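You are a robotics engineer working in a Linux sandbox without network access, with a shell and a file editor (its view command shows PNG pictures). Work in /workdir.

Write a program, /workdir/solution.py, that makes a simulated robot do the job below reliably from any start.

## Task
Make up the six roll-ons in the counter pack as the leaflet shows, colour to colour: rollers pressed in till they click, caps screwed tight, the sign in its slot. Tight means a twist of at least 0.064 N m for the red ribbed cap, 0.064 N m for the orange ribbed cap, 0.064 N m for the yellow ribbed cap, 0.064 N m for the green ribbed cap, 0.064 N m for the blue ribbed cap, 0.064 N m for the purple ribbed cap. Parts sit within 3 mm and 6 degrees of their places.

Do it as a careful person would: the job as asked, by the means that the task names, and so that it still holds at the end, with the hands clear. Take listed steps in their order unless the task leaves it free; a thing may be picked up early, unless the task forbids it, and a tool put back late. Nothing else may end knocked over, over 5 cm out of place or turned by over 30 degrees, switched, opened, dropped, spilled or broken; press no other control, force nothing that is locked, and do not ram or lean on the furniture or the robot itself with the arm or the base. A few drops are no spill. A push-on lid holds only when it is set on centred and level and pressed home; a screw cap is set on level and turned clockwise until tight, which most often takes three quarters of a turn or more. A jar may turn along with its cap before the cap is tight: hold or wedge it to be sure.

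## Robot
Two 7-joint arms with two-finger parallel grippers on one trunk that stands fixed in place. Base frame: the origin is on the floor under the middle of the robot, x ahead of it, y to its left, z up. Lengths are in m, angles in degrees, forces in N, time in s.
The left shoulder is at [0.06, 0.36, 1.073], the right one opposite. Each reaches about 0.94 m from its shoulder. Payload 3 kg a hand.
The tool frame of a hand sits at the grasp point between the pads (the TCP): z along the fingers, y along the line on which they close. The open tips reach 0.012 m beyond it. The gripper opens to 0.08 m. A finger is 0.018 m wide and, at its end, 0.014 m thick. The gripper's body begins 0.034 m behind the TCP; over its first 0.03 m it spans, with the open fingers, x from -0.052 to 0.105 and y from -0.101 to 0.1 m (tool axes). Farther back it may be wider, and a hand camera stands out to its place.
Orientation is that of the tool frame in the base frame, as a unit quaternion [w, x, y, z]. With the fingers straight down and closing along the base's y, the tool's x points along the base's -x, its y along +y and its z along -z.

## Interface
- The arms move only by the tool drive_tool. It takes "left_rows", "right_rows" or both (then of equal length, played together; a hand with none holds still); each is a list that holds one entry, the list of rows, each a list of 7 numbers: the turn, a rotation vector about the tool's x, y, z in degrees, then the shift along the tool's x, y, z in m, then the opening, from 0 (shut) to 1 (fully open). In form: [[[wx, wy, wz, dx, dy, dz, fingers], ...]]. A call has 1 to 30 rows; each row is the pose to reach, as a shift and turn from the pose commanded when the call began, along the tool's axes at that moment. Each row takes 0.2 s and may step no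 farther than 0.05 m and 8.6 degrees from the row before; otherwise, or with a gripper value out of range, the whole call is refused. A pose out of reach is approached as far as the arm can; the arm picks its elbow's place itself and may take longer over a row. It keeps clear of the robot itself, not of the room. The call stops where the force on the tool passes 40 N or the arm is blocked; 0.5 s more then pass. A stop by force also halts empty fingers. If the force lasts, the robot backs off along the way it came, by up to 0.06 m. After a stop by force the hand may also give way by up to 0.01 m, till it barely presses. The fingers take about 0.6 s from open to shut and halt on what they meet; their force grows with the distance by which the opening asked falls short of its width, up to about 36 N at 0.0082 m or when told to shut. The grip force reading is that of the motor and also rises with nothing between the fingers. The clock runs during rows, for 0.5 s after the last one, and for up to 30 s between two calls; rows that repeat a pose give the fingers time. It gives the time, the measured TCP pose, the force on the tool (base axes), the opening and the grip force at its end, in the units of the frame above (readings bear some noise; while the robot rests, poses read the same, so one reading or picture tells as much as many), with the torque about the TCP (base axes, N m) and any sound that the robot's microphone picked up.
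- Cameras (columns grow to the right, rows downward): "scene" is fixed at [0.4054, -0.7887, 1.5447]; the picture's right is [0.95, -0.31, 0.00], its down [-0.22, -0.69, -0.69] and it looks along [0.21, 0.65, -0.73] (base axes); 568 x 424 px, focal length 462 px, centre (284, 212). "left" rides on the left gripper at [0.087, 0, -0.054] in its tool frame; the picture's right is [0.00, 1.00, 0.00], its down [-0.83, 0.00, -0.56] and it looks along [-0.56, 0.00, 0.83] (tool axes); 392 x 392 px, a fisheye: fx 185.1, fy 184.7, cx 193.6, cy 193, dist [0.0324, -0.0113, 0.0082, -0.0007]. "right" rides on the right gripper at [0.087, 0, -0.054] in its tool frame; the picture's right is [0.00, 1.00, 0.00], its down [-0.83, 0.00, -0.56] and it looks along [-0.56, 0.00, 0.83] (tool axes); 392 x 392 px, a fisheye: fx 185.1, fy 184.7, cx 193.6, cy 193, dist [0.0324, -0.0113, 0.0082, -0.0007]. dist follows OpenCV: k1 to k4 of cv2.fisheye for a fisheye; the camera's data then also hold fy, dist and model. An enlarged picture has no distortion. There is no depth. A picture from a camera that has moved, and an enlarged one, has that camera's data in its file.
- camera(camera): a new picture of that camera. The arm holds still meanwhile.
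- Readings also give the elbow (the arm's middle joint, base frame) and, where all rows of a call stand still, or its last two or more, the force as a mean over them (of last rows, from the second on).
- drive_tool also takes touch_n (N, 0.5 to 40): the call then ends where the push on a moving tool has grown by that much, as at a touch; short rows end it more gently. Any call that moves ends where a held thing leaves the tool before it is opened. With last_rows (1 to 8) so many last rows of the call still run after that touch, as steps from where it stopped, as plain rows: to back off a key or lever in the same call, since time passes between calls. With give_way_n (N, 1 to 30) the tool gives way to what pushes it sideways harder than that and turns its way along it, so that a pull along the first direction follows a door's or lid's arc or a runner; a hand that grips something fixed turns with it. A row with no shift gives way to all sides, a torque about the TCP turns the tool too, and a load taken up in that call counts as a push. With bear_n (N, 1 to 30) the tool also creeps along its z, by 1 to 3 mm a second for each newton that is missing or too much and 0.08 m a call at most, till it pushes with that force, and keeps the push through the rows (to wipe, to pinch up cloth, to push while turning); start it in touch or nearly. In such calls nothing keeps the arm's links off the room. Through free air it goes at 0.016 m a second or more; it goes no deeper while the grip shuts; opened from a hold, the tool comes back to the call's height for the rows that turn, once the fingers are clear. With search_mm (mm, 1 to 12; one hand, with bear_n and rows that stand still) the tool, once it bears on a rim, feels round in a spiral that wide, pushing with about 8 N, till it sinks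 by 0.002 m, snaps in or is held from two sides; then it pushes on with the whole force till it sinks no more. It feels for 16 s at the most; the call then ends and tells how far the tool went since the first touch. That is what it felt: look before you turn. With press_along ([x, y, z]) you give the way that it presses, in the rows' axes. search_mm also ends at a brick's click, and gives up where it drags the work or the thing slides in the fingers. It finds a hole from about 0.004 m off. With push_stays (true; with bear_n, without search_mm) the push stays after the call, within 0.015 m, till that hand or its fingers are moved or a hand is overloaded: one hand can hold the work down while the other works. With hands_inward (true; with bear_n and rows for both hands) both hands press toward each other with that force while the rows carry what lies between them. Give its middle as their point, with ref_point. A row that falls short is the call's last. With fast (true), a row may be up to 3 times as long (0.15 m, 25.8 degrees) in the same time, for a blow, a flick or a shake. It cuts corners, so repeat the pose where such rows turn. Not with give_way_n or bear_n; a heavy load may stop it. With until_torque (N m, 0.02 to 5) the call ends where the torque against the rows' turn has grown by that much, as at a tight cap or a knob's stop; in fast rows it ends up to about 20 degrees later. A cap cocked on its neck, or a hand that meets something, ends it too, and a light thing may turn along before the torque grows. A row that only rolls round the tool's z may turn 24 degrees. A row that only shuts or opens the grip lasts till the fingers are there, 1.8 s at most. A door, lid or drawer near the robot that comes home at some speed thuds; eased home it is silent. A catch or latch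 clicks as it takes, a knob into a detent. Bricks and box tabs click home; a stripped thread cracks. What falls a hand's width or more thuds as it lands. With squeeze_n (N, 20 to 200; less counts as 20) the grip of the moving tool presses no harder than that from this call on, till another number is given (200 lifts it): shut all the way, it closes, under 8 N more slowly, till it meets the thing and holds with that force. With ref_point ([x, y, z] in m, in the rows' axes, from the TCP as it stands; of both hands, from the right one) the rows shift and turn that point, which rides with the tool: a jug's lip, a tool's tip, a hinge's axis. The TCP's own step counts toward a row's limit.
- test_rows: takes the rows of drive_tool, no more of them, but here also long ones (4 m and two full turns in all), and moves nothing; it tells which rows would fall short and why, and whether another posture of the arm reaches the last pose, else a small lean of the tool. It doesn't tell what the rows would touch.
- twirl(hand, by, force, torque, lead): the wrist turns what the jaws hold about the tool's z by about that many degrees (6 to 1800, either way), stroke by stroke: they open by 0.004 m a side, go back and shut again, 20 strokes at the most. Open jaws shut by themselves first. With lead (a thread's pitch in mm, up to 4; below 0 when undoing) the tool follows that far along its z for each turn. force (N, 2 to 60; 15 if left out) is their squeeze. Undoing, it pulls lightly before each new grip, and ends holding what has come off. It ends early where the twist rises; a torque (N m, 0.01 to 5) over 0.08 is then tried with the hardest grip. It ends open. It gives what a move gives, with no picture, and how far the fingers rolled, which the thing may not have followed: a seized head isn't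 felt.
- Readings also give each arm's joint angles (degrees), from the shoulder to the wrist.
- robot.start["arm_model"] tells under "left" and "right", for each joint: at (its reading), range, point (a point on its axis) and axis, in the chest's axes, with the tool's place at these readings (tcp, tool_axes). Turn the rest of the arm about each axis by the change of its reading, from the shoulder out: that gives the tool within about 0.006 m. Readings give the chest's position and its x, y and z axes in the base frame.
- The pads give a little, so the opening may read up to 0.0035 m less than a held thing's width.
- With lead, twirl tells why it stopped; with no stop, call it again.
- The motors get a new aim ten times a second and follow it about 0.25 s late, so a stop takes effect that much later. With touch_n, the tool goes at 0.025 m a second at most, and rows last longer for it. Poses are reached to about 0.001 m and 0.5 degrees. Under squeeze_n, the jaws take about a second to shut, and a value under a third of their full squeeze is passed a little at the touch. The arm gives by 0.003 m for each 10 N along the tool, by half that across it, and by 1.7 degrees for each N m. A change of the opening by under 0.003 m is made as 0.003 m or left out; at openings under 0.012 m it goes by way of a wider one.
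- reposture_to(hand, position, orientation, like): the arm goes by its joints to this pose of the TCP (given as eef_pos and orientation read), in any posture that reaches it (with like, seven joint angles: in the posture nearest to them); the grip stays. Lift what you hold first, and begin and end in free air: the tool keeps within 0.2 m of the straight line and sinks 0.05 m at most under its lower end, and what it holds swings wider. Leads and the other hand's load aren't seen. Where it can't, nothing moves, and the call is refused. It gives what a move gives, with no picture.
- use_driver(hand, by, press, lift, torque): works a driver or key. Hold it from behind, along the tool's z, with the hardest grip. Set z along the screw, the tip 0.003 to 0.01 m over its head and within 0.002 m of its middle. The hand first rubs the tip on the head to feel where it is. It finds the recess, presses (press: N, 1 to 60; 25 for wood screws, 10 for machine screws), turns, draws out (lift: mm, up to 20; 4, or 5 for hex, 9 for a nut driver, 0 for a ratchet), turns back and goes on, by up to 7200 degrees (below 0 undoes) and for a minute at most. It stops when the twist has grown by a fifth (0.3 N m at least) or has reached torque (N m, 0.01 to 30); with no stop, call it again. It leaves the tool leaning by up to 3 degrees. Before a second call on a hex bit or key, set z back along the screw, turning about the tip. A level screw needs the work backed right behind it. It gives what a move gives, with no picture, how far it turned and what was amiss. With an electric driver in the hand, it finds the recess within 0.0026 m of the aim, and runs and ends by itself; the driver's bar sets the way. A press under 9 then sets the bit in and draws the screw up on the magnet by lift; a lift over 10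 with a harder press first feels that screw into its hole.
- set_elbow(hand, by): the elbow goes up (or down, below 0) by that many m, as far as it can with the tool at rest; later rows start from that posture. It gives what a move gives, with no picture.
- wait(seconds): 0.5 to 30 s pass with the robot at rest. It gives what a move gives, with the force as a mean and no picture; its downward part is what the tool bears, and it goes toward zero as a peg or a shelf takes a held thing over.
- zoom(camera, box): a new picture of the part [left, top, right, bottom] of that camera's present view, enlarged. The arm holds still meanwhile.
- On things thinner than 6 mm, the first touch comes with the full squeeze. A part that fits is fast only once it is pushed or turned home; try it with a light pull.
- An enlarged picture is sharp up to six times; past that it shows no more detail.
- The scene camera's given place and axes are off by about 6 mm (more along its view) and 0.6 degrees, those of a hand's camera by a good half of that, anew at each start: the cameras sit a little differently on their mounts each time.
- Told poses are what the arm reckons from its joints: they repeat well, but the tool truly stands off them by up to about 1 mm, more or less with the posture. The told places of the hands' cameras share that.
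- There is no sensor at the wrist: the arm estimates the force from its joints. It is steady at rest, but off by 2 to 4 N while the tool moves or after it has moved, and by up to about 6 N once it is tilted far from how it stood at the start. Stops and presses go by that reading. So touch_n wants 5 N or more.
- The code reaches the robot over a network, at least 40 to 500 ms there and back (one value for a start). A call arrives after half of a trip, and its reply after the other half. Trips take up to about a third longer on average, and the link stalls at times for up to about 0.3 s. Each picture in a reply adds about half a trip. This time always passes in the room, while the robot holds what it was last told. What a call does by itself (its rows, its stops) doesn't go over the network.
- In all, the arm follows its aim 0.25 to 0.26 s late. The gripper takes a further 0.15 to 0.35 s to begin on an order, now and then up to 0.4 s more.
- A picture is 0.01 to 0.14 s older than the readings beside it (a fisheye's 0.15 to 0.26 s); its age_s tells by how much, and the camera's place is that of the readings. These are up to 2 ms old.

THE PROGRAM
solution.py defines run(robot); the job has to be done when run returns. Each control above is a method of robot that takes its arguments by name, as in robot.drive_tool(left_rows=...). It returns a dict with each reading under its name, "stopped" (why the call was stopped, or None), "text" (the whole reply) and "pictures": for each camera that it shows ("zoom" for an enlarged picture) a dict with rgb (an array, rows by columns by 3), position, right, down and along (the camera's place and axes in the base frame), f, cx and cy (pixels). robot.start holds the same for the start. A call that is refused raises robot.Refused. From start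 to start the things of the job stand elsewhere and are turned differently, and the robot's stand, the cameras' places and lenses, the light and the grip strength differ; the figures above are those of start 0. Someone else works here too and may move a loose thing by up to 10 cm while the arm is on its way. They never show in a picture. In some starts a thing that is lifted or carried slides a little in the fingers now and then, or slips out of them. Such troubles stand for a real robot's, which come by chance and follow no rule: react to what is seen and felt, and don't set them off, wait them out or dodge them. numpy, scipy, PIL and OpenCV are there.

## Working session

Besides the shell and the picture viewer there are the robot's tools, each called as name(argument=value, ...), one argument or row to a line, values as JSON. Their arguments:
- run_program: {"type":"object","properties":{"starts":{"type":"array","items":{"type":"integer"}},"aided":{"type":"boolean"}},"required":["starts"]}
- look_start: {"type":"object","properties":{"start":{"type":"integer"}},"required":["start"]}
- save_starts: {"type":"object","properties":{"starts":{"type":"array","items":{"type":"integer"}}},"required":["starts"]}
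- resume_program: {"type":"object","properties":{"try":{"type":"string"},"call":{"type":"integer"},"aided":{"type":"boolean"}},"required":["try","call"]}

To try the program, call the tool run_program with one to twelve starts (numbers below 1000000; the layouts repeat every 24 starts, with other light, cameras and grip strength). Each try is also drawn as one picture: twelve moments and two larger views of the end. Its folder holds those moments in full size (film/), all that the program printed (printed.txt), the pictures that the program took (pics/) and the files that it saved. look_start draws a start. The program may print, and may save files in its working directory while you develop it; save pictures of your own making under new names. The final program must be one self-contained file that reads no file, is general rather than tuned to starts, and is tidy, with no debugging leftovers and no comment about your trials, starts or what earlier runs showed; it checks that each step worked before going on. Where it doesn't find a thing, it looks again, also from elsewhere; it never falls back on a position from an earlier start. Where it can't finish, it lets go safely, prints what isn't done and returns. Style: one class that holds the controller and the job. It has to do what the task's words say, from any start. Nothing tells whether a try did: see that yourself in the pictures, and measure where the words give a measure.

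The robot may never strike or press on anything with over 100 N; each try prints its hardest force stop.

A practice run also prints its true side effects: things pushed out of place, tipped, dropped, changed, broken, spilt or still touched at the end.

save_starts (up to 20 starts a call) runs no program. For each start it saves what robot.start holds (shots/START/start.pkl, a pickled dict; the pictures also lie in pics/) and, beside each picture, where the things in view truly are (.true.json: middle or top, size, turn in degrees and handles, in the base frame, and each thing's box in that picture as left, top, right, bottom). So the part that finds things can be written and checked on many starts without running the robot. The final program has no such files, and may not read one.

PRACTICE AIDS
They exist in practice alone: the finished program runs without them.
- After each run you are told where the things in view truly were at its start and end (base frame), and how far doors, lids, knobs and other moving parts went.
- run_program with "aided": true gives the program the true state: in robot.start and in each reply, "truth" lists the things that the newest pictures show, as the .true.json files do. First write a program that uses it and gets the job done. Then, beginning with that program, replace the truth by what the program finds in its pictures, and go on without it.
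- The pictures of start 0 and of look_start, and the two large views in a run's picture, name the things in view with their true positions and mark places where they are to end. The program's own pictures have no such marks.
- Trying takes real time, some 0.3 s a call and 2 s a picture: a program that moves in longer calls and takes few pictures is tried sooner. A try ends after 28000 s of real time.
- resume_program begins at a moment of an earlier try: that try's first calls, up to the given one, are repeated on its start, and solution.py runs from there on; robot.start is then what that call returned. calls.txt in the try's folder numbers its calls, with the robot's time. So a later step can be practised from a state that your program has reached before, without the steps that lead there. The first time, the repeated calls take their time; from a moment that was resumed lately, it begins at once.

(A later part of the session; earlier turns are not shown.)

```bash
cd /workdir && cat dev/dbg.py && cat dev/build.py && cat src/1_head.py
```

```text
# ---- debugging harness (aided runs only) ----
import pickle, time, base64, traceback
np.set_printoptions(precision=1, suppress=True, linewidth=200)
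_print = print; LOG = open('log.txt', 'w')
def print(*a, **k):
    _print(*a, file=LOG, flush=True)
    if str(a[0] if a else '').startswith(('Setback', 'END', 'Trace', 'Not', 'Done', '!')): _print(*a)
MAX_SETBACKS = 5
class Spy:
    def __init__(s, robot): s.r, s.n, s.truth, s.start, s.Refused, s.t = robot, N0, robot.start.get('truth') or [], dict(robot.start), robot.Refused, 0
    def __getattr__(s, name):
        def f(**k):
            r = getattr(s.r, name)(**k); s.n += 1; s.t = r.get('t', s.t); s.last = r
            if r.get('truth') is not None: s.truth = r['truth']
            extra = [l for l in r['text'].split('\n') if not any(l.startswith(w) for w in ('left_', 'right_', 'chest', 't:')) and 'stops so far' not in l and 'joints allow' not in l] if name != 'zoom' else []
            if extra and (VERB or 'touch_n' not in k): print(f'   [{s.n}]', ' | '.join(extra)[:260])
            return r
        return f
def brief(a):
    if isinstance(a, Record):
        if hasattr(a, 'way'): return f'{a.hand} {a.way} m{a.merit:.1f} {a.part.kind}{a.part.colour} {a.part.centre*1e3} yaw{attitude(a.hand,a.pose)[1]-easy_yaw(a.hand,a.pose):.0f} lean{np.degrees(np.linalg.norm(attitude(a.hand,a.pose)[0])):.0f}'
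        return ''
    if isinstance(a, np.ndarray): return str(a * 1e3)
    return str(a) if isinstance(a, (str, int, float)) else ''
class Dbg(Job):
    def err(s, p):
        T = [t for t in s.robot.truth if p.kind in t['name'] and (p.colour is None or COLOURS[p.colour] in t['name'])]
        if not T: return None, 'no truth'
        t = min(T, key=lambda t: np.linalg.norm(p.centre - t['centre'])); e = (np.array(t['centre']) - p.centre) * 1e3
        if p.kind == 'plug' and np.linalg.norm(e) > 15: return None, 'no truth'
        return e, f"tilt {t['tilt']} (est {np.degrees(np.arccos(np.clip(p.axis[2], -1, 1))):.0f})"
    def pack_err(s):
        T = [t for t in s.robot.truth if 'pack' in t['name']]
        return f"pack err {(T[0]['centre'] - s.room.pack.place)[:2] * 1e3} {wrapped(T[0]['yaw'] - s.room.pack.yaw):.1f}" if T else ''
    def look(s, hand, point, half):
        p = super().look(hand, point, half)
        open('shots.pkl', 'ab').write(pickle.dumps((s.robot.n, {k: v for k, v in vars(p).items() if k not in ('rgb', 'labels', 'gaps')}, s.mount[hand], s.white[hand], s.robot.truth))); return p
    def survey(s):
        super().survey(); r = s.room
        print('  survey', s.pack_err(), 'sign', r.sign is not None, ' '.join(f'{p.kind[0]}{p.colour if p.colour is not None else ""}:{p.quality*100:.0f}' for p in r.parts), 'mount', s.mount['left'] * 1e3, s.mount['right'] * 1e3)
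    def sight_pack(s, hand, above):
        old = s.room.pack
        try: return super().sight_pack(hand, above)
        finally:
            o = f'  sight {s.pack_err()} moved {(s.room.pack.place - old.place)[:2] * 1e3} {s.room.pack.yaw-old.yaw:.1f}'
            if s.held[hand] and s.held[hand].kind != 'sign':
                e, t = s.err(in_room(s.pose(hand), s.held[hand])); o += f' HELD {s.held[hand].kind} {None if e is None else e @ s.pose(hand).axes} {t}'
                if e is not None and np.linalg.norm(e) > 4: o = '!' + o
            if s.held[hand] and s.held[hand].kind == 'sign':
                T = [t for t in s.robot.truth if 'sign' in t['name']]
                if T: o += f" HELD sign {(T[0]['centre'] - placed(s.pose(hand), s.held[hand].place)) @ s.pose(hand).axes * 1e3} tilt {T[0]['tilt']}"
            print(o)
    def inspect(s, g):
        p = super().inspect(g); print(f'  INSP {p.kind} q{p.quality:.2f} vote {p.vote:.2f} err', *s.err(p)); return p
    def touch(s, hand, goal, force=7):
        d = super().touch(hand, goal, force); print(f'  touch [{s.robot.n}] short {d*1e3:.1f} z {s.pose(hand).place[2]*1e3:.1f} F{np.array(s.readings[hand+"_force"])}'); return d
    def bear(s, hand, force, still, poses=(), **o):
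        r = super().bear(hand, force, still, poses, **o); print(f'  bear [{s.robot.n}] {force} {"search" if "search_mm" in o else ""} at {s.pose(hand).place*1e3} F{np.array(s.readings[hand+"_force"])} op {s.opening(hand)*1e3:.1f}'); return r
    def close_on(s, hand, held, a, b):
        super().close_on(hand, held, a, b); print(f'  grip {s.opening(hand)*1e3:.1f} F{np.array(s.readings[hand+"_force"])}')
    def rise(s, hand, height):
        import inspect as I
        if I.stack()[1].function == 'wipe': print('  wiped F', np.array(s.readings[hand+'_force']), s.pose(hand).place*1e3)
        super().rise(hand, height)
    def clings(s, hand, held, gap):
        r = super().clings(hand, held, gap); e = s.err(in_room(s.pose(hand), held))[0]; y = None if e is None else round((e @ s.pose(hand).axes)[1], 1)
        print(('!' if not r and (y and abs(y) > .8 * gap / MM) else '') + f'  clings [{s.robot.n}] {r} true y {y}'); return r
    def free_hands(s):
        s.setbacks = getattr(s, 'setbacks', -1) + 1
        if 'left the tool' in str(getattr(s.robot, 'last', {}).get('stopped')) or s.sign_in: s.setbacks -= 1
        if s.setbacks > MAX_SETBACKS: raise Exception('too many setbacks')
        super().free_hands()
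    def advance(s, kind):
        s.idle = getattr(s, 'idle', 0) + 1 if getattr(s, 'ndone', -1) == len(s.done) else 0; s.ndone = len(s.done)
        if s.idle > 6: raise Exception('no progress')
        super().advance(kind)
    def checkpoint(s):
        st = {k: v for k, v in vars(s).items() if k not in ('robot', 'lens', 'readings')}
        st['lens'] = {h: {**{k: s.lens[h][k] for k in ('f', 'cx', 'cy')}, 'rgb': [0] * 392} for h in SIDE}
        st['readings'] = {k: v for k, v in s.readings.items() if k not in ('pictures', 'truth')}
        open('states.pkl', 'ab').write(pickle.dumps((s.robot.n, st)))
def logged(name, save):
    inner = getattr(Dbg, name)
    def f(s, *a, **k):
        if save: s.checkpoint()
        print(f'{"*" if save else ""}[{s.robot.n} t{s.robot.t:.0f} c{time.process_time():.0f} q{s.readings["left_joint angles"][2]:.0f},{s.readings["right_joint angles"][2]:.0f}] {name}', *map(brief, a))
        try: return inner(s, *a, **k)
        except RuntimeError: s.checkpoint(); raise
    setattr(Dbg, name, f)
for name in ('pick', 'hand_over', 'put_in', 'set_down', 'slide_tray', 'make_room', 'advance', 'secure', 'drag', 'wipe', 'take_sign', 'slot_sign', 'survey', 'seek_pack', 'free_hands'):
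    if hasattr(Dbg, name): logged(name, name in ('advance', 'secure', 'take_sign', 'slot_sign', 'put_in', 'hand_over', 'free_hands', 'slide_tray'))
def run(robot):
    spy = Spy(robot)
    if STATE:
        job = Dbg.__new__(Dbg); vars(job).update(pickle.loads(base64.b64decode(STATE))); job.robot = spy
    else: job = Dbg(spy)
    try: main(job)
    except Exception as e: print('Trace', e if type(e) is Exception else traceback.format_exc()[-420:])
    print('END', spy.n, 'calls t', spy.t, 'cpu %.0f' % time.process_time(), 'done', len(job.done), 'fast', len(job.fast), 'sign', job.sign_in)
"""build.py final | dbg [main.py] [RUNDIRPREFIX call]"""
import sys,glob,pickle,base64
src=''.join(open(f).read() for f in sorted(glob.glob('/workdir/src/*.py')))
if sys.argv[1]!='final':
    main=open(sys.argv[2]).read() if len(sys.argv)>2 and sys.argv[2]!='-' else 'def main(job): job.run()\n'
    st,n='',0
    if len(sys.argv)>3:
        f=open(glob.glob(f'/workdir/runs/{sys.argv[3]}')[0]+'/states.pkl','rb'); n=int(sys.argv[4]); S={}
        while True:
            try: k,v=pickle.load(f); S.setdefault(k,v)
            except EOFError: break
        st=base64.b64encode(pickle.dumps(S[n])).decode()
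    src+=f'\nSTATE={st!r}\nN0={n}\nVERB=False\nPAD=0\n'+open('/workdir/dev/dbg.py').read()+main
open('/workdir/solution.py','w').write(src); compile(src,'s','exec')
"""Makes up six roll-ons in a counter pack: bottles, roller plugs, screw caps, sign."""
from itertools import islice, permutations, product
from types import SimpleNamespace as Record

import cv2
import numpy as np
from scipy.ndimage import map_coordinates, percentile_filter
from scipy.optimize import least_squares, minimize
from scipy.spatial import KDTree
from scipy.spatial.transform import Rotation

MM = 0.001
UP = np.array([0.0, 0.0, 1.0])
SIDE = {"left": 1, "right": -1}
OTHER = {"left": "right", "right": "left"}
TABLE = 0.74

# Picture labels. The six colours come first, in the order of the pack's holes.
COLOURS = ("red", "orange", "yellow", "green", "blue", "purple")
HUE_LIMITS = (8, 36, 80, 180, 245, 315)
WHITE, BLACK, GREY, CLOTH, UNSEEN = range(6, 11)
CREAM = np.array([1.0, 0.96, 0.86])

# The pack, in its own frame: the origin is the middle of its top.
PACK_TOP = 0.77
PACK_HALF = np.array([95, 62, 15]) * MM
HOLES = np.array([[x, y, 0] for y in (14, -36) for x in (-62, 0, 62)]) * MM
RING_RADIUS = 18.3 * MM
SLOT, SLOT_DEPTH = np.array([0, 49, 0]) * MM, 0.02
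SIGN_HALF = np.array([75, 1.5, 57.5]) * MM
SIGN_DOTS = np.array([[19.6 * (i - 2.5), 0, -4.2] for i in range(6)]) * MM

# Trays and what is fixed on them (x of the middle, half sizes, height of the top), in the tray's frame.
TRAY_HALF, TRAY_FLOOR, TRAY_RIM = np.array([140, 130]) * MM, 0.746, 0.750
FITTINGS = {"left": [(0.014, 0.017, 0.095, 0.766), (-0.051, 0.017, 0.095, 0.766), (0.095, 0.012, 0.085, 0.762)],
            "right": [(-0.018, 0.012, 0.085, 0.758), (-0.070, 0.012, 0.085, 0.758)]}
LEAFLET_HALF, LEAFLET_SLOPE = 0.215, 55

# Round parts: (height, radius) in mm from the middle, upward as they are assembled.
PROFILES = {
    "bottle": [(-32, 9.6), (18.5, 9.9), (21.5, 7.1), (32, 7.0)],
    "plug": [(-10.4, 4.3), (-9.6, 5), (-2.1, 5), (-2, 7.2), (6.5, 7.2), (8.5, 5.2), (10.2, 2.5)],
    "cap": [(-14, 10.5), (13.2, 10.5), (14, 9.8)],
}

SEAT = {"bottle": 0.778, "plug": 0.8125, "cap": 0.814}  # Height of the middle in the finished pack.
GRIP_ABOVE = {"bottle": (0.014, 0.019), "plug": (0.0105,), "cap": (0.015,)}  # TCP from the middle, upright.
GRIP_BELOW = {"bottle": 0.012, "plug": 0.012, "cap": 0.008}  # The same crosswise, to hand over.
PROUD = {"bottle": 0, "plug": 0.0015, "cap": 0.006}  # Height above the seat at which a part first rests.
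ENTRY = {"bottle": 0.024, "plug": 0.007, "cap": 0.018}  # Its way down to there from the mouth that it enters.
TOP = {"bottle": 0.81, "plug": 0.823, "cap": 0.8285}
ABOVE_PARTS = 0.8555  # Height of the TCP at which the fingertips are clear of a loose cap.
TWIST_GRIP, SIGN_SLANT = 0.008, 12
LONGEST_WIPE = 0.07  # The fingertips slip a little on the pack while they draw it along.
OPENINGS = {"bottle": {"direct": (17, 22), "hand over": (17, 22), "fetch": (11, 70)},  # What a good grip reads, in mm.
            "plug": {"direct": (11.5, 15), "hand over": (7, 10), "fetch": (6, 25)},
            "cap": {"direct": (18, 22), "hand over": (18, 22), "fetch": (16, 37)}}

# The arms.
SHOULDER = np.array([0.06, 0.36, 1.073])
ARM_LENGTH, WRIST_BEHIND, WRIST_ASIDE, WRIST_RADIUS, WRIST_RANGE = 0.719, 0.207, 0.088, 0.075, 148
EASY_REACH, UPRIGHT_REACH = 0.77, 0.793  # From the shoulder, with the fingers straight down.
FULL_OPENING, PRESS_WIDTH, FINGERTIP, STROKE = 0.08, 0.072, 0.012, 270
HAND_SWEEP = 0.12  # The room that a hand needs around a cap to turn it.
GIVE = 0.52 * MM  # How far the commanded pose lies beyond the true one for each newton of a press.

# Plan views of the table: corner, cell size and number of cells.
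PLAN_CORNER, CELL, PLAN_SIZE = np.array([0.44, -0.74]), 2 * MM, (330, 760)
LEVER = 0.1  # Fits count an angle as the arc it makes at this radius.
SIGN_PLAY = np.array([[1, 0, 0, 0, 0, 0], [0, 1, 0, 0, 0, 0], [0, 0, 0, 0, 0, 1], [0, -SIGN_HALF[2] / LEVER, 0, 1, 0, 0]])

CAMERA_PLACE, CAMERA_TILT = np.array([0.0866, 0, -0.0537]), 34.2
CAMERA_AXES = Rotation.from_euler("zy", [90, -CAMERA_TILT], degrees=True).as_matrix()

# Places for the left hand; the right one's are mirrored.
PARK, PARK_JOINTS = np.array([0.45, 0.45, 1.08]), [-13, -20, 0, 140, 0, 55, -58]
SURVEY_EYES = np.array([[0.55, 0.33, 1.15], [0.70, 0.12, 1.15], [0.90, 0.30, 1.15], [0.79, 0.55, 1.15]])
SURVEY_AIM = np.array([0.74, 0.33, 0.75])
SURVEY_TILES = np.array([[x, y, 0.75] for y in (0.10, 0.33, 0.56) for x in (0.61, 0.84)])


def unit(v):
    return v / np.linalg.norm(v, axis=-1, keepdims=True)


def turn(axis, degrees):
    """Matrix of a turn about the axis 'x', 'y' or 'z'."""
    return Rotation.from_euler(axis, degrees, degrees=True).as_matrix()


def tool_axes(yaw, pitch=0, roll=0):
    """Fingers down, camera looking along the yaw; a positive pitch lowers the camera."""
    return turn("z", yaw) @ np.diag([-1.0, 1, -1]) @ turn("y", -pitch) @ turn("x", roll)


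def frame_about(axis):
    """Right-handed axes whose third is the given one."""
    first = unit(np.cross(np.eye(3)[np.argmin(abs(axis))], axis))
    return np.column_stack([first, np.cross(axis, first), axis])


def circle(count):
    angle = np.arange(count) * 2 * np.pi / count
    return np.column_stack([np.cos(angle), np.sin(angle), np.zeros(count)])


def lattice(*ranges):
    return np.stack(np.meshgrid(*ranges, indexing="ij"), -1).reshape(-1, len(ranges))


def signed_distance(mask):
    """Distance in pixels from the mask's edge, negative inside."""
    mask = mask.astype(np.uint8)
    outside, inside = (cv2.distanceTransform(m, cv2.DIST_L2, 5) for m in (1 - mask, mask))
    return np.clip(np.where(mask, 0.5 - inside, outside - 0.5), -1e3, 1e3)


def make_shape(profile, step=0.1):
    """A body of revolution: its distance table, points on its skin and points within."""
    height, radius = np.array(profile, float).T
    along, across = np.mgrid[-45:45:step, 0:25:step]
    solid = (along >= height[0]) & (along <= height[-1]) & (across <= np.interp(along, height, radius))
    rings = np.union1d(height, np.linspace(height[0], height[-1], 12))
    on_skin = [circle(24) * np.interp(h, height, radius) + h * UP for h in rings]
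    within = [circle(5) * (np.interp(h, height, radius) - 2) + h * UP
              for h in np.linspace(height[0] + 2, height[-1] - 3, 6)]
    return Record(table=signed_distance(solid) * step * MM, step=step * MM, half=-height[0] * MM,
                  radius=radius.max() * MM, skin=np.vstack(on_skin) * MM, core=np.vstack(within) * MM)


SHAPES = {kind: make_shape(profile) for kind, profile in PROFILES.items()}


def part_distance(part, points):
    """Signed distance of points from a round part."""
    shape, offset = SHAPES[part.kind], points - part.centre
    along = offset @ part.axis
    across = np.sqrt(np.maximum((offset ** 2).sum(-1) - along ** 2, 0))
    row, column = np.clip(along, -0.044, 0.044), np.minimum(across, 0.024)
    near = shape.table[np.rint((row + 0.045) / shape.step).astype(int), np.rint(column / shape.step).astype(int)]
    return near + np.hypot(along - row, across - column)


def skin(part):
    return SHAPES[part.kind].skin @ frame_about(part.axis).T + part.centre


def core(part):
    return SHAPES[part.kind].core @ frame_about(part.axis).T + part.centre


def outline(part, eye):
    """Points of a round part that lie on its silhouette as seen from the eye."""
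    points = skin(part)
    reach = np.array([1, 2, 3.5, 5, 8, 12, 17, 24, 33]) * MM
    rays = points[:, None] + np.r_[-reach, reach][:, None] * unit(points - eye)[:, None]
    return points[part_distance(part, rays).min(1) > -0.15 * MM]


def project(shot, points):
    """Pixel (column, row) and depth of points."""
    seen = (points - shot.eye) @ shot.axes
    depth = np.maximum(seen[..., 2], 0.005)
    return shot.centre + shot.f * seen[..., :2] / depth[..., None], depth


def on_level(shot, pixels, height):
    """Where the rays through these pixels meet a level plane."""
    rays = np.c_[(pixels - shot.centre) / shot.f, np.ones(len(pixels))] @ shot.axes.T
    return shot.eye + rays * (height - shot.eye[2]) / np.minimum(rays[:, 2:], -1e-3)


def lookup(shot, image, points, outside):
    """The image's value at each point."""
    pixel = np.floor(project(shot, points)[0]).astype(int)
    within = ((pixel >= 2) & (pixel < len(image) - 2)).all(-1)
    pixel[~within] = 0
    values = image[pixel[..., 1], pixel[..., 0]]
    values[~within] = outside
    return values


def classify(rgb, white, scale):
    """Label of each pixel, given the camera's white and the picture's pixels per metre."""
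    smooth = cv2.GaussianBlur(rgb.astype(np.float32), (0, 0), 0.8) / white.astype(np.float32)
    hue, saturation, value = cv2.split(cv2.cvtColor(smooth, cv2.COLOR_RGB2HSV))
    red, green, blue = cv2.split(smooth)
    cloth = 2 * green - red - blue > 0.17 * value
    vivid = (saturation > 0.4) & (saturation * value > 0.1)
    ground = cv2.resize(np.where(cloth, 0.62 * value, value), (20, 20), interpolation=cv2.INTER_AREA)
    ground = percentile_filter(ground, 45, size=int(np.clip(0.09 * scale * 20 / len(rgb), 5, 19)))
    bright = value / (cv2.resize(cv2.GaussianBlur(ground, (0, 0), 1), value.shape) + 0.01)
    window = np.ones((2 * int(min(5 * MM * scale, 25)) + 1,) * 2)
    peak = cv2.dilate(np.where(cloth | vivid, 0, bright), window)
    glaring = cv2.dilate(cv2.blur(rgb.max(2), (3, 3)), window) > 235
    pale = (peak > np.where(glaring, 1.25, 1.6)) & (bright > np.maximum(0.58 * peak, 0.7 + 0.3 * peak))
    labels = np.select([vivid, cloth, pale, bright < 0.72],
                       [np.digitize(hue, HUE_LIMITS) % 6, CLOTH, WHITE, BLACK], GREY)
    return labels.astype(np.uint8)


def disc(radius):
    return cv2.getStructuringElement(cv2.MORPH_ELLIPSE, (2 * int(radius) + 1,) * 2)


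def filled(mask):
    contours = cv2.findContours(mask.astype(np.uint8), cv2.RETR_EXTERNAL, cv2.CHAIN_APPROX_SIMPLE)[0]
    return cv2.drawContours(np.zeros(mask.shape, np.uint8), [c for c in contours if cv2.contourArea(c) > 20], -1, 1, -1)


def patches(shot, label):
    """The patches that bear a label, each out to where its colour is half way to that of its background."""
    span = np.clip(1.5 * MM * shot.scale, 3, 8)
    own = (shot.labels == label).astype(np.uint8)
    whole = filled(cv2.morphologyEx(own, cv2.MORPH_CLOSE, disc(1 if label == WHITE else span)))
    near, rgb = cv2.dilate(whole, disc(span)), shot.rgb.astype(np.float32)

    def mean_colour(mask):
        total = cv2.GaussianBlur(np.dstack([rgb * mask[..., None], mask]), (0, 0), span)
        return total[..., :3] / (total[..., 3:] + 1e-6)

    outside = mean_colour(1 - near)
    contrast = mean_colour(own) - outside
    share = ((rgb - outside) * contrast).sum(-1) / ((contrast ** 2).sum(-1) + 1)
    fringe = (near > 0) & (share > (0.33 if label == WHITE else 0.5)) & (shot.labels != UNSEEN)
    return filled(cv2.morphologyEx(fringe | cv2.erode(whole, disc(1)), cv2.MORPH_OPEN, disc(1)))


def edge_gap(shot, label, points):
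    """How far (m) points seem to lie outside the patches that bear a label."""
    if label not in shot.gaps:
        shot.gaps[label] = cv2.GaussianBlur(signed_distance(patches(shot, label)), (0, 0), 0.8)
    pixel, depth = project(shot, points)
    return map_coordinates(shot.gaps[label], pixel.T[::-1] - 0.5, order=1, mode="nearest") * depth / shot.f


def settle(residuals, start, tolerance):
    """Robust least squares; the parameters are scaled like metres."""
    return least_squares(residuals, start, loss="cauchy", f_scale=tolerance, x_scale=MM,
                         xtol=1e-4, ftol=1e-4, max_nfev=12).x


def hand_boxes(width):
    """The hand as boxes in its tool frame: (middles, half sizes, axes); the fingers come first."""
    y = width / MM / 2
    rows = [(0, side * (y + a), z, *half, 0) for a, z, half in
            ((7, 2.5, (9, 7, 9.5)), (14.5, -11, (9.5, 5.5, 4)), (18, -24.5, (10.5, 7.5, 9.5))) for side in (1, -1)]
    rows += [(0, 0, -42, 20.5, 102, 8, 0), (0, 0, -60, 24.5, 102, 10, 0), (0, 0, -89, 32, 102, 19, 0),
             (-40.5, 0, -62.5, 11.5, 16, 17.5, 0), (92.5, 0, -64.5, 12.5, 13, 12.5, -34),
             (58, 0, -82, 30, 5, 5, -20), (0, 0, -160, 48, 95, 52, 0)]
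    rows = np.array(rows, float)
    return rows[:, :3] * MM, rows[:, 3:6] * MM, turn("y", rows[:, 6])


def hand_corners(width):
    middles, halves, axes = hand_boxes(width)
    return middles[:, None] + (lattice(*[(-1, 1)] * 3) * halves[:, None]) @ axes.transpose(0, 2, 1)


def develop(shot, mount, white):
    """Gives a picture its corrected camera and its labels, with the hand blanked out."""
    shot.eye, shot.axes = remounted(shot, mount).eye, remounted(shot, mount).axes
    shot.labels, shot.gaps = classify(shot.rgb, white, shot.scale), {}
    blank = np.zeros_like(shot.labels)
    for corners in hand_corners(shot.width)[:7]:
        pixels = project(shot, corners @ shot.tool.axes.T + shot.tool.place)[0]
        cv2.fillConvexPoly(blank, cv2.convexHull(np.rint(pixels).astype(np.int32)), 1)
    span = 2 * int(0.008 * shot.f) + 1
    shot.labels[cv2.dilate(blank, np.ones((span, span))) > 0] = UNSEEN


def remounted(shot, mount):
    """The shot's camera, moved from its told place by a shift and a small turn."""
    return Record(**{**vars(shot), "eye": shot.told_eye + shot.told_axes @ mount[:3],
                     "axes": shot.told_axes @ Rotation.from_rotvec(mount[3:] / LEVER).as_matrix()})


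def plan_view(shots, height):
    """For each cell of a level plane, the share of the pictures that show each label there."""
    counts = np.zeros((PLAN_SIZE[0] * PLAN_SIZE[1], UNSEEN + 1), np.float32)
    for shot in shots:
        lens = np.array([[shot.f, 0, shot.centre[0] - 0.5], [0, shot.f, shot.centre[1] - 0.5], [0, 0, 1]])
        plane = np.column_stack([(0, CELL, 0), (CELL, 0, 0), np.r_[PLAN_CORNER, height] - shot.eye])
        labels = cv2.warpPerspective(shot.labels, lens @ shot.axes.T @ plane, PLAN_SIZE[::-1], borderValue=UNSEEN,
                                     flags=cv2.INTER_NEAREST | cv2.WARP_INVERSE_MAP).ravel()
        seen = np.flatnonzero(labels != UNSEEN)
        counts[seen, labels[seen]] += 1
    return (counts / np.maximum(counts.sum(1, keepdims=True), 2)).reshape(*PLAN_SIZE, -1)


def match(plan, points, layers, xs, ys, yaws):
    """The pose (x, y, yaw) at which points meet the highest values in their layers of a plan."""
    for _ in range(3):
        middles, best = lattice(xs, ys), (-np.inf,)
        for yaw in yaws:
            cells = np.rint((middles[:, None] + (points @ turn("z", yaw).T)[:, :2] - PLAN_CORNER) / CELL).astype(int)
            cells = np.clip(cells, 0, np.array(PLAN_SIZE) - 1)
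            scores = plan[cells[..., 0], cells[..., 1], layers].mean(1)
            best = max(best, (scores.max(), *middles[scores.argmax()], yaw))
        xs, ys, yaws = (middle + (old[1] - old[0]) * np.arange(-1, 1.1, 1 / 3)
                        for middle, old in zip(best[1:], (xs, ys, yaws)))
    return best[0], np.array(best[1:])


def level_pose(x, y, yaw, height):
    return Record(place=np.array([x, y, height]), axes=turn("z", yaw), yaw=yaw)


def placed(pose, points):
    return points @ pose.axes.T + pose.place


def local(pose, points):
    return (points - pose.place) @ pose.axes


def ring_rims(pack):
    return placed(pack, HOLES[:, None] + RING_RADIUS * circle(24))


def fit_pack(pack, shots, parts, mount=None):
    """Fits the pack's pose to its rings, and the camera's mount too if one is given.

    Returns the pose, the mount and, for each picture, the share of the rims that fit.
    """
    def gaps(x):
        pose = level_pose(x[0], x[1], np.degrees(x[2] / LEVER), PACK_TOP + (0 if mount is None else x[3]))
        views = shots if mount is None else [remounted(shot, x[4:]) for shot in shots]
        return pose, views, np.array([[edge_gap(view, colour, rim) for colour, rim in enumerate(ring_rims(pose))]
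                                      for view in views]).reshape(len(shots), -1)

    x = np.r_[pack.place[:2], np.radians(pack.yaw) * LEVER, [] if mount is None else np.r_[0, mount]]
    for tolerance in (4, 1, 0.3):
        pose, views, _ = gaps(x)
        rims = ring_rims(pose).reshape(-1, 3)
        seen = np.array([in_view(view, rims) & unhidden(view.eye, rims, parts) for view in views])
        x = settle(lambda x: (gaps(x)[2] * seen).ravel(), x, tolerance * MM)
    pose, _, misfit = gaps(x)
    return pose, x[4:], ((abs(misfit) < 0.8 * MM) & seen).sum(1) / np.maximum(seen.sum(1), 30)


def find_pack(shots):
    rings = (HOLES[:, None] + 0.015 * circle(8)).reshape(-1, 3)
    plan = cv2.GaussianBlur(plan_view(shots, PACK_TOP)[..., :6].copy(), (0, 0), 1.5)
    score, pose = match(plan, rings, np.repeat(range(6), 8), np.arange(0.52, 0.95, 0.008),
                        np.arange(-0.35, 0.5, 0.008), np.arange(-180, 180, 8))
    return level_pose(*pose, PACK_TOP) if score > 0.15 else None
```

```bash
cd /workdir && sed -n 1,380p src/4_job.py
```

```text
class Job:
    """The controller and the job. A step that has not worked raises RuntimeError, and run() recovers."""

    def __init__(self, robot):
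        self.robot, self.readings = robot, dict(robot.start)
        self.lens = {hand: robot.start["pictures"][hand] for hand in SIDE}
        self.aim = {hand: self.pose(hand) for hand in SIDE}
        self.width = dict.fromkeys(SIDE, FULL_OPENING)
        self.held = dict.fromkeys(SIDE)
        self.mount = {hand: np.zeros(6) for hand in SIDE}
        self.white = {hand: np.full(3, 190.0) for hand in SIDE}
        self.calibrated_at, self.room = None, None
        self.failures = []  # The poses of the grasps that have failed.
        self.tray_homes = {}  # Where the trays stood that were slid aside.
        self.done, self.fast = [], []  # (kind, hole) of the parts put in, and of those known to be home
        self.sign_in = False
        self.steps_left = 120

    # Moving

    def pose(self, hand):
        w, x, y, z = self.readings[f"{hand}_orientation"]
        return Record(place=np.array(self.readings[f"{hand}_eef_pos"]),
                      axes=Rotation.from_quat([x, y, z, w]).as_matrix())

    def opening(self, hand):
        return self.readings[f"{hand}_opening"]

    def drive(self, hand, poses, **options):
        """Plays poses as rows. Returns the reply to the last call."""
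        for first in range(0, len(poses), 30):
            start, chunk = self.aim[hand], poses[first:first + 30]
            rows = [[*Rotation.from_matrix(start.axes.T @ pose.axes).as_rotvec(degrees=True),
                     *local(start, pose.place), self.width[hand] / FULL_OPENING] for pose in chunk]
            reply = self.robot.drive_tool(**{f"{hand}_rows": [np.round(rows, 6).tolist()]}, **options)
            self.readings.update(reply)
            astray = reply["stopped"] or "out of reach" in reply["text"]
            self.aim[hand] = self.pose(hand) if astray or "bear_n" in options else chunk[-1]
            if astray:
                break
        for side, held in self.held.items():
            if held and self.opening(side) < held.grip / 2:
                self.held[side] = None
                raise RuntimeError(f"the {held.kind} slipped out of the fingers")
        return reply

    def go(self, hand, goal, step=0.04, linger=0):
        """Moves straight through free air; with linger, stays that many rows for the arm to come to rest."""
        reply = self.drive(hand, route(hand, self.aim[hand], goal, step) + [goal] * linger)
        if linger:
            self.aim[hand] = self.pose(hand)
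        if reply["stopped"] or np.linalg.norm(self.pose(hand).place - goal.place) > 0.02:
            raise RuntimeError(f"the {hand} hand did not get there ({reply['stopped'] or 'out of reach'})")

    def arrive(self, hand, goal, step=0.02):
        """Moves, comes to rest and takes out what error is left."""
        for _ in range(3):
            self.go(hand, goal, step, linger=6)
            pose = self.pose(hand)
            error, twist = np.linalg.norm(pose.place - goal.place), abs(pose.axes - goal.axes).max()
            if error < 0.25 * MM and twist < 0.004:
                return
        if error > 2 * MM:
            raise RuntimeError(f"the {hand} hand did not settle")

    def touch(self, hand, goal, force=7):
        """Moves slowly until something is felt. Returns how far short of the goal the hand is."""
        self.drive(hand, route(hand, self.aim[hand], goal, 3 * MM), touch_n=force)
        return np.linalg.norm(self.pose(hand).place - goal.place)

    def bear(self, hand, force, still, poses=(), **options):
        """Presses along the fingers, at rest for some rows and then through the poses, and eases off again.

        Returns the reply to the press.
        """
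        reply = self.drive(hand, [self.aim[hand]] * still + list(poses), bear_n=force, **options)
        if not reply["stopped"]:
            fingers = self.aim[hand].axes[:, 2]
            push = min(-fingers @ self.readings[f"{hand}_force"], force)
            self.drive(hand, [shifted(self.aim[hand], -GIVE * max(push, 0) * fingers)] * 5)
            self.aim[hand] = self.pose(hand)
        return reply

    def grip(self, hand, width):
        self.width[hand] = min(width, FULL_OPENING)
        self.drive(hand, [self.aim[hand]])
        return self.opening(hand)

    def rise(self, hand, height):
        if height > self.aim[hand].place[2] + MM:
            self.go(hand, at_least(self.aim[hand], height), 0.025)

    def cruise_height(self, hand, goal):
        """The least height that the hand must keep for it and its load to clear everything on the way."""
        start, held, points = self.aim[hand], self.held[hand], obstacles(self.room)
        tree = KDTree(points)

        def is_clear(pose):
            if headroom(self.room, pose, FULL_OPENING) < 0.02 or clearance(hand, pose, FULL_OPENING, points) < 0.015:
                return False
            load = load_points(pose, held)
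            return not len(load) or (load[:, 2].min() > TRAY_RIM + 0.012 and tree.query(load)[0].min() > 0.012)

        for height in np.arange(0.785, 1.05, 0.015):
            first, last = at_least(start, height), at_least(goal, height)
            if all(map(is_clear, [first] + route(hand, first, last, 0.02))):
                break
        return height

    def travel(self, hand, goal, width=None, linger=0):
        """Goes up, across and down to a goal, and sets the opening on the way."""
        height = self.cruise_height(hand, goal)
        self.rise(hand, height)
        self.width[hand] = self.width[hand] if width is None else width
        if height > goal.place[2]:
            self.go(hand, at_least(goal, height))
        self.go(hand, goal, 0.025 if height > goal.place[2] else 0.04, linger)

    def park(self, hand):
        """Takes an empty hand off the table and gives its arm the usual posture."""
        goal = Record(place=PARK * [1, SIDE[hand], 1], axes=tool_axes(-45 * SIDE[hand]))
        if np.linalg.norm(self.aim[hand].place - goal.place) > 0.03:
            self.rise(hand, 0.97)
            self.drive(hand, route(hand, self.aim[hand], goal, 0.048))
        if self.wound_up(hand, 25) or np.linalg.norm(self.aim[hand].place - goal.place) > 0.03:
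            x, y, z, w = Rotation.from_matrix(goal.axes).as_quat()
            self.readings.update(self.robot.reposture_to(hand=hand, position=goal.place.tolist(),
                                                         orientation=[w, x, y, z], like=PARK_JOINTS))
            self.aim[hand] = self.pose(hand)

    def wound_up(self, hand, degrees):
        """Whether the upper arm has turned that far about itself."""
        return abs(self.readings[f"{hand}_joint angles"][2]) > degrees

    def take_turn(self, hand):
        """Clears the table of the other arm."""
        self.park(OTHER[hand])
        if self.wound_up(hand, 70) and not self.held[hand]:
            self.park(hand)

    # Looking

    def look(self, hand, point, half):
        """An enlarged picture of what lies within half a width of a point."""
        tool, lens = self.pose(hand), self.lens[hand]
        ray = (local(tool, point) - CAMERA_PLACE) @ CAMERA_AXES
        aside = np.hypot(*ray[:2]) + 1e-9
        middle = [lens["cx"], lens["cy"]] + lens["f"] * np.arctan2(aside, ray[2]) * ray[:2] / aside
        span = lens["f"] * half / np.linalg.norm(ray)
        box = np.clip(np.r_[middle - span, middle + span], 0, len(lens["rgb"]))
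        picture = self.robot.zoom(camera=hand, box=np.rint(box).astype(int).tolist())["pictures"]["zoom"]
        axes = Rotation.from_matrix(np.column_stack([picture[name] for name in ("right", "down", "along")])).as_matrix()
        shot = Record(hand=hand, rgb=np.asarray(picture["rgb"]), told_eye=np.array(picture["position"]), told_axes=axes,
                      f=picture["f"], centre=np.array([picture["cx"], picture["cy"]]), tool=tool,
                      scale=picture["f"] / np.linalg.norm(ray), width=self.opening(hand))
        develop(shot, self.mount[hand], self.white[hand])
        return shot

    def in_pack(self):
        return [seated(self.room.pack, kind, hole) for kind, hole in self.done]

    def survey(self):
        """Looks over the whole table with both hands and finds everything on it."""
        shots, eyes = [], SURVEY_EYES + np.random.default_rng(self.steps_left).uniform(-0.015, 0.015, (4, 3))
        for hand, side in SIDE.items():
            self.take_turn(hand)
            self.rise(hand, 1.0)
            self.width[hand] = FULL_OPENING
            for eye in eyes:
                self.go(hand, camera_pose(eye * [1, side, 1], SURVEY_AIM * [1, side, 1]), linger=8)
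                shots += [self.look(hand, tile * [1, side, 1], 0.145) for tile in SURVEY_TILES]
        pack = find_pack(shots)
        if pack is None:
            raise RuntimeError("the pack was not found")
        if self.calibrated_at is None or (not self.done and np.linalg.norm(pack.place - self.calibrated_at) > 0.02):
            pack = self.calibrate(pack, shots)
        room, near = find_furniture(shots), showing(shots, pack.place)
        room.done, room.failures, room.pack = self.done, self.failures, pack
        for _ in range(2):
            room.pack = fit_pack(room.pack, near, [seated(room.pack, *entry) for entry in self.done])[0]
        upright = slotted_sign(room.pack) if self.sign_in else upright_sign(room.trays["left"])
        room.sign = find_sign(showing(shots, upright.place), upright)
        for hole in range(6):
            if not is_capped(near, room, hole):
                self.forget("cap", hole)
        wanted = [(kind, None if kind == "plug" else hole) for kind in SHAPES for hole in range(6)
                  if (kind, hole) not in self.done]
        room.parts = find_loose(shots, room, wanted)
        self.room = room

    def forget(self, kind, hole):
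        """Notes that a part is not in its place, nor anything above it."""
        for entries in (self.done, self.fast):
            entries[:] = [entry for entry in entries if entry[1] != hole or SEAT[entry[0]] < SEAT[kind]]

    def calibrate(self, pack, survey):
        """Finds each camera's white and its true place on the hand from views of the pack."""
        room = find_furniture(survey)
        room.pack, room.done, room.parts = pack, [], []
        room.sign = upright_sign(room.trays["left"])
        self.room = room
        for hand in ("right", "left"):
            self.take_turn(hand)
            views = list(viewpoints(hand, pack.place, (0.18, 0.22, 0.27, 0.33), (10, 34, 55), obstacles(room)))
            shots = []
            for view in sorted(spread_out(views, 8), key=lambda view: attitude(hand, view.pose)[1]):
                self.travel(hand, view.pose, linger=8)
                shots.append(self.look(hand, pack.place, 0.11))
            blank = placed(pack, lattice([-0.031, 0.031], [-0.04, -0.01, 0.02], [0]))
            tones = np.vstack([lookup(shot, shot.rgb.astype(float), blank, np.nan) for shot in shots])
            self.white[hand] = np.nanmedian(tones, 0) / CREAM
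            afar = [shot for shot in survey if shot.hand == hand]
            for shot in shots + afar:
                develop(shot, self.mount[hand], self.white[hand])
            pack, mount, quality = fit_pack(pack, shots + showing(afar, pack.place), [], self.mount[hand])
            if np.sort(quality[:len(shots)])[1] < 0.5:
                raise RuntimeError("the views of the pack disagree")
            self.mount[hand] = mount
            for shot in afar:
                develop(shot, mount, self.white[hand])
        self.calibrated_at = pack.place
        return level_pose(*pack.place[:2], pack.yaw, PACK_TOP)

    def sight_pack(self, hand, above):
        """Goes to a pose above the pack and corrects the pack's pose. Returns whether it is much the same."""
        self.travel(hand, above, linger=8)
        held, old = self.held[hand], self.room.pack
        hiding = self.in_pack() + ([in_room(self.pose(hand), held)] if held and held.kind != "sign" else [])
        pack, _, quality = fit_pack(old, [self.look(hand, old.place, 0.11)], hiding)
        if quality[0] < 0.5:
            pack = self.seek_pack(hand)
        self.room.pack = pack
        return np.linalg.norm(ring_rims(pack) - ring_rims(old), axis=-1).max() < 0.012

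    def seek_pack(self, hand):
        """Finds the pack from higher up, somewhere near where it was."""
        place, shots = self.room.pack.place, []
        views = viewpoints(hand, place, (0.3, 0.36), (15, 30), obstacles(self.room))
        views = sorted(views, key=lambda view: abs(attitude(hand, view.pose)[1] - attitude(hand, self.aim[hand])[1]))
        for view in views[:8:7]:
            self.rise(hand, view.pose.place[2])
            self.go(hand, view.pose, linger=8)
            shots.append(self.look(hand, place, 0.18))
        pack = find_pack(shots)
        if pack is not None:
            for _ in range(2):
                pack, _, quality = fit_pack(pack, shots, [seated(pack, *entry) for entry in self.done])
            if quality.max() > 0.5:
                return pack
        raise RuntimeError("the pack is not where it was")

    def hover(self, hand, pose_for):
        """Stops above the pack until it is seen where it is expected. Returns the pose for the work there."""
        for _ in range(3):
            pose = pose_for()
            if pose is None or ease(hand, pose) < 0.05:
                raise RuntimeError("the pack is out of reach")
            if self.sight_pack(hand, at_least(shifted(pose, 0.05 * UP), 0.885)):
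                return pose
        raise RuntimeError("the pack keeps moving")

    def inspect(self, grasp):
        """Takes a close look at the part that is to be grasped and returns it as it is found."""
        hand, part, room, shots = grasp.hand, grasp.part, self.room, []
        self.take_turn(hand)
        for pose in view_pair(hand, part, room, grasp.pose):
            self.travel(hand, pose, FULL_OPENING, linger=8)
            shots.append(self.look(hand, part.centre, SHAPES[part.kind].half + 0.035))
        others = [other for other in room.parts if other is not part]
        found = [fit for fit in find_parts(part.kind, part.colour, shots, room)
                 if fit.quality > 0.4 and all(part_distance(other, fit.centre) > 0 for other in others)]
        if not found:
            raise RuntimeError(f"the {part.kind} is not where it was")
        fit = max(found, key=lambda fit: fit.quality - 10 * np.linalg.norm(fit.centre - part.centre))
        if fit.kind == "plug":
            fit = refine_plug(fit, shots, room)
        room.parts = others + [fit]
        return fit

    # Handling

    def pick(self, grasp):
        """Takes a part. Returns the way that it is held: "fetch" if the grip is not the one that was meant."""
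        hand, part = grasp.hand, grasp.part
        self.take_turn(hand)
        above = shifted(grasp.pose, max(skin(part)[:, 2].max() + 0.025 - grasp.pose.place[2], 0.03) * UP)
        self.travel(hand, above, grasp.width)
        self.arrive(hand, above)
        shot = self.look(hand, part.centre, SHAPES[part.kind].half + 0.015)
        marks, sign = core(part), self.room.sign
        if in_view(shot, marks, sign).mean() > 0.6 and coverage([shot], label_of(part), marks, sign) < 0.3:
            raise RuntimeError(f"the {part.kind} has moved")
        if self.touch(hand, grasp.pose, 8) > 4 * MM:
            raise RuntimeError(f"the fingers met something beside the {part.kind}")
        self.room.parts = [other for other in self.room.parts if other is not part]
        self.close_on(hand, grasp.held, *OPENINGS[part.kind]["fetch"])
        self.rise(hand, above.place[2])
        least, most = OPENINGS[part.kind][grasp.way]
        return grasp.way if least * MM < self.opening(hand) < most * MM else "fetch"

    def attempt(self, step, grasp):
        """Does a step of a grasp. If it fails, other grasps are preferred from then on."""
        try:
            return step(grasp)
        except RuntimeError:
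            self.failures.append(grasp.pose)
            raise

    def close_on(self, hand, held, least, most):
        """Shuts the fingers on a thing and checks its width."""
        width = self.width[hand]
        opening = self.grip(hand, 0)
        if not least * MM < opening < most * MM:
            self.grip(hand, width)
            raise RuntimeError(f"the grip on the {held.kind} reads {opening / MM:.1f} mm")
        self.held[hand] = Record(**{**vars(held), "grip": opening})

    def release(self, hand, gap=5 * MM):
        """Opens the fingers by a gap on each side. A cap that is seen to cling to one of them is gripped anew."""
        held, self.held[hand], width = self.held[hand], None, self.opening(hand) + 2 * gap
        for tries_left in (3, 2, 1, 0):
            self.grip(hand, width)
            self.drive(hand, [self.aim[hand]] * 4)
            if not (tries_left and held and held.kind == "cap" and self.clings(hand, held, gap)):
                return
            self.grip(hand, 0)

    def clings(self, hand, held, gap):
        """Whether a part has followed one of the fingers as they opened."""
        pose = self.pose(hand)
        part = in_room(pose, held)
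        places = core(part) + np.array([0, -gap, gap])[:, None, None] * pose.axes[:, 1]
        free, *aside = coverage([self.look(hand, part.centre, 0.03)], label_of(part), places, None)
        return max(aside) > free + 0.03

    def hand_over(self, giver):
        """The other hand takes the held part by its top."""
        taker, held, poses = OTHER[giver], self.held[giver], meeting(self.room)
        aside = {hand: np.array([0, 0.11 * side, 0]) for hand, side in SIDE.items()}
        self.travel(giver, shifted(poses[giver], aside[giver]))
        self.travel(taker, shifted(poses[taker], aside[taker]), 2 * SHAPES[held.kind].radius + 0.012)
        self.arrive(giver, poses[giver], 0.03)
        taken = taken_over(held)
        goal = carrying(taken, poses[taker].axes, placed(self.pose(giver), held.centre))
        ready = shifted(goal, -0.035 * goal.axes[:, 2])
        try:
            self.arrive(taker, ready, 0.03)
            if self.touch(taker, goal) > 4 * MM:
                raise RuntimeError("the hands met")
            self.close_on(taker, taken, *OPENINGS[held.kind]["direct"])
            self.release(giver)
        finally:
            leaving = giver if self.held[taker] else taker
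            back = shifted(self.aim[leaving], -0.05 * self.aim[leaving].axes[:, 2])
            self.go(leaving, back, 0.015)
            self.go(leaving, shifted(back, aside[leaving]))
            self.park(leaving)
        return taker

    def hole_for(self, part):
        if part.kind != "plug":
            return part.colour
        holes = [hole for hole in range(6) if ("plug", hole) not in self.done]
        return min(holes, key=lambda hole: placed(self.room.pack, HOLES[hole])[1], default=0)

    def set_down(self, hand):
        """Leaves the held part in the open, so that it can be taken in a better way."""
        held, room, options = self.held[hand], self.room, []
        hole = self.hole_for(held)
        self.take_turn(hand)
        for pose in islice(resting_places(hand, held, hole, self.aim[hand].place, room), 100):
            grasp = best_grasp(at_rest(in_room(pose, held), room), hole, room, fetch=False)
            options.append((grasp.merit if grasp else -99, pose))
            if options[-1][0] > 0.5:
                break
        if not options:
            raise RuntimeError(f"there is no room to set the {held.kind} down")
        pose = max(options, key=lambda option: option[0])[1]
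```

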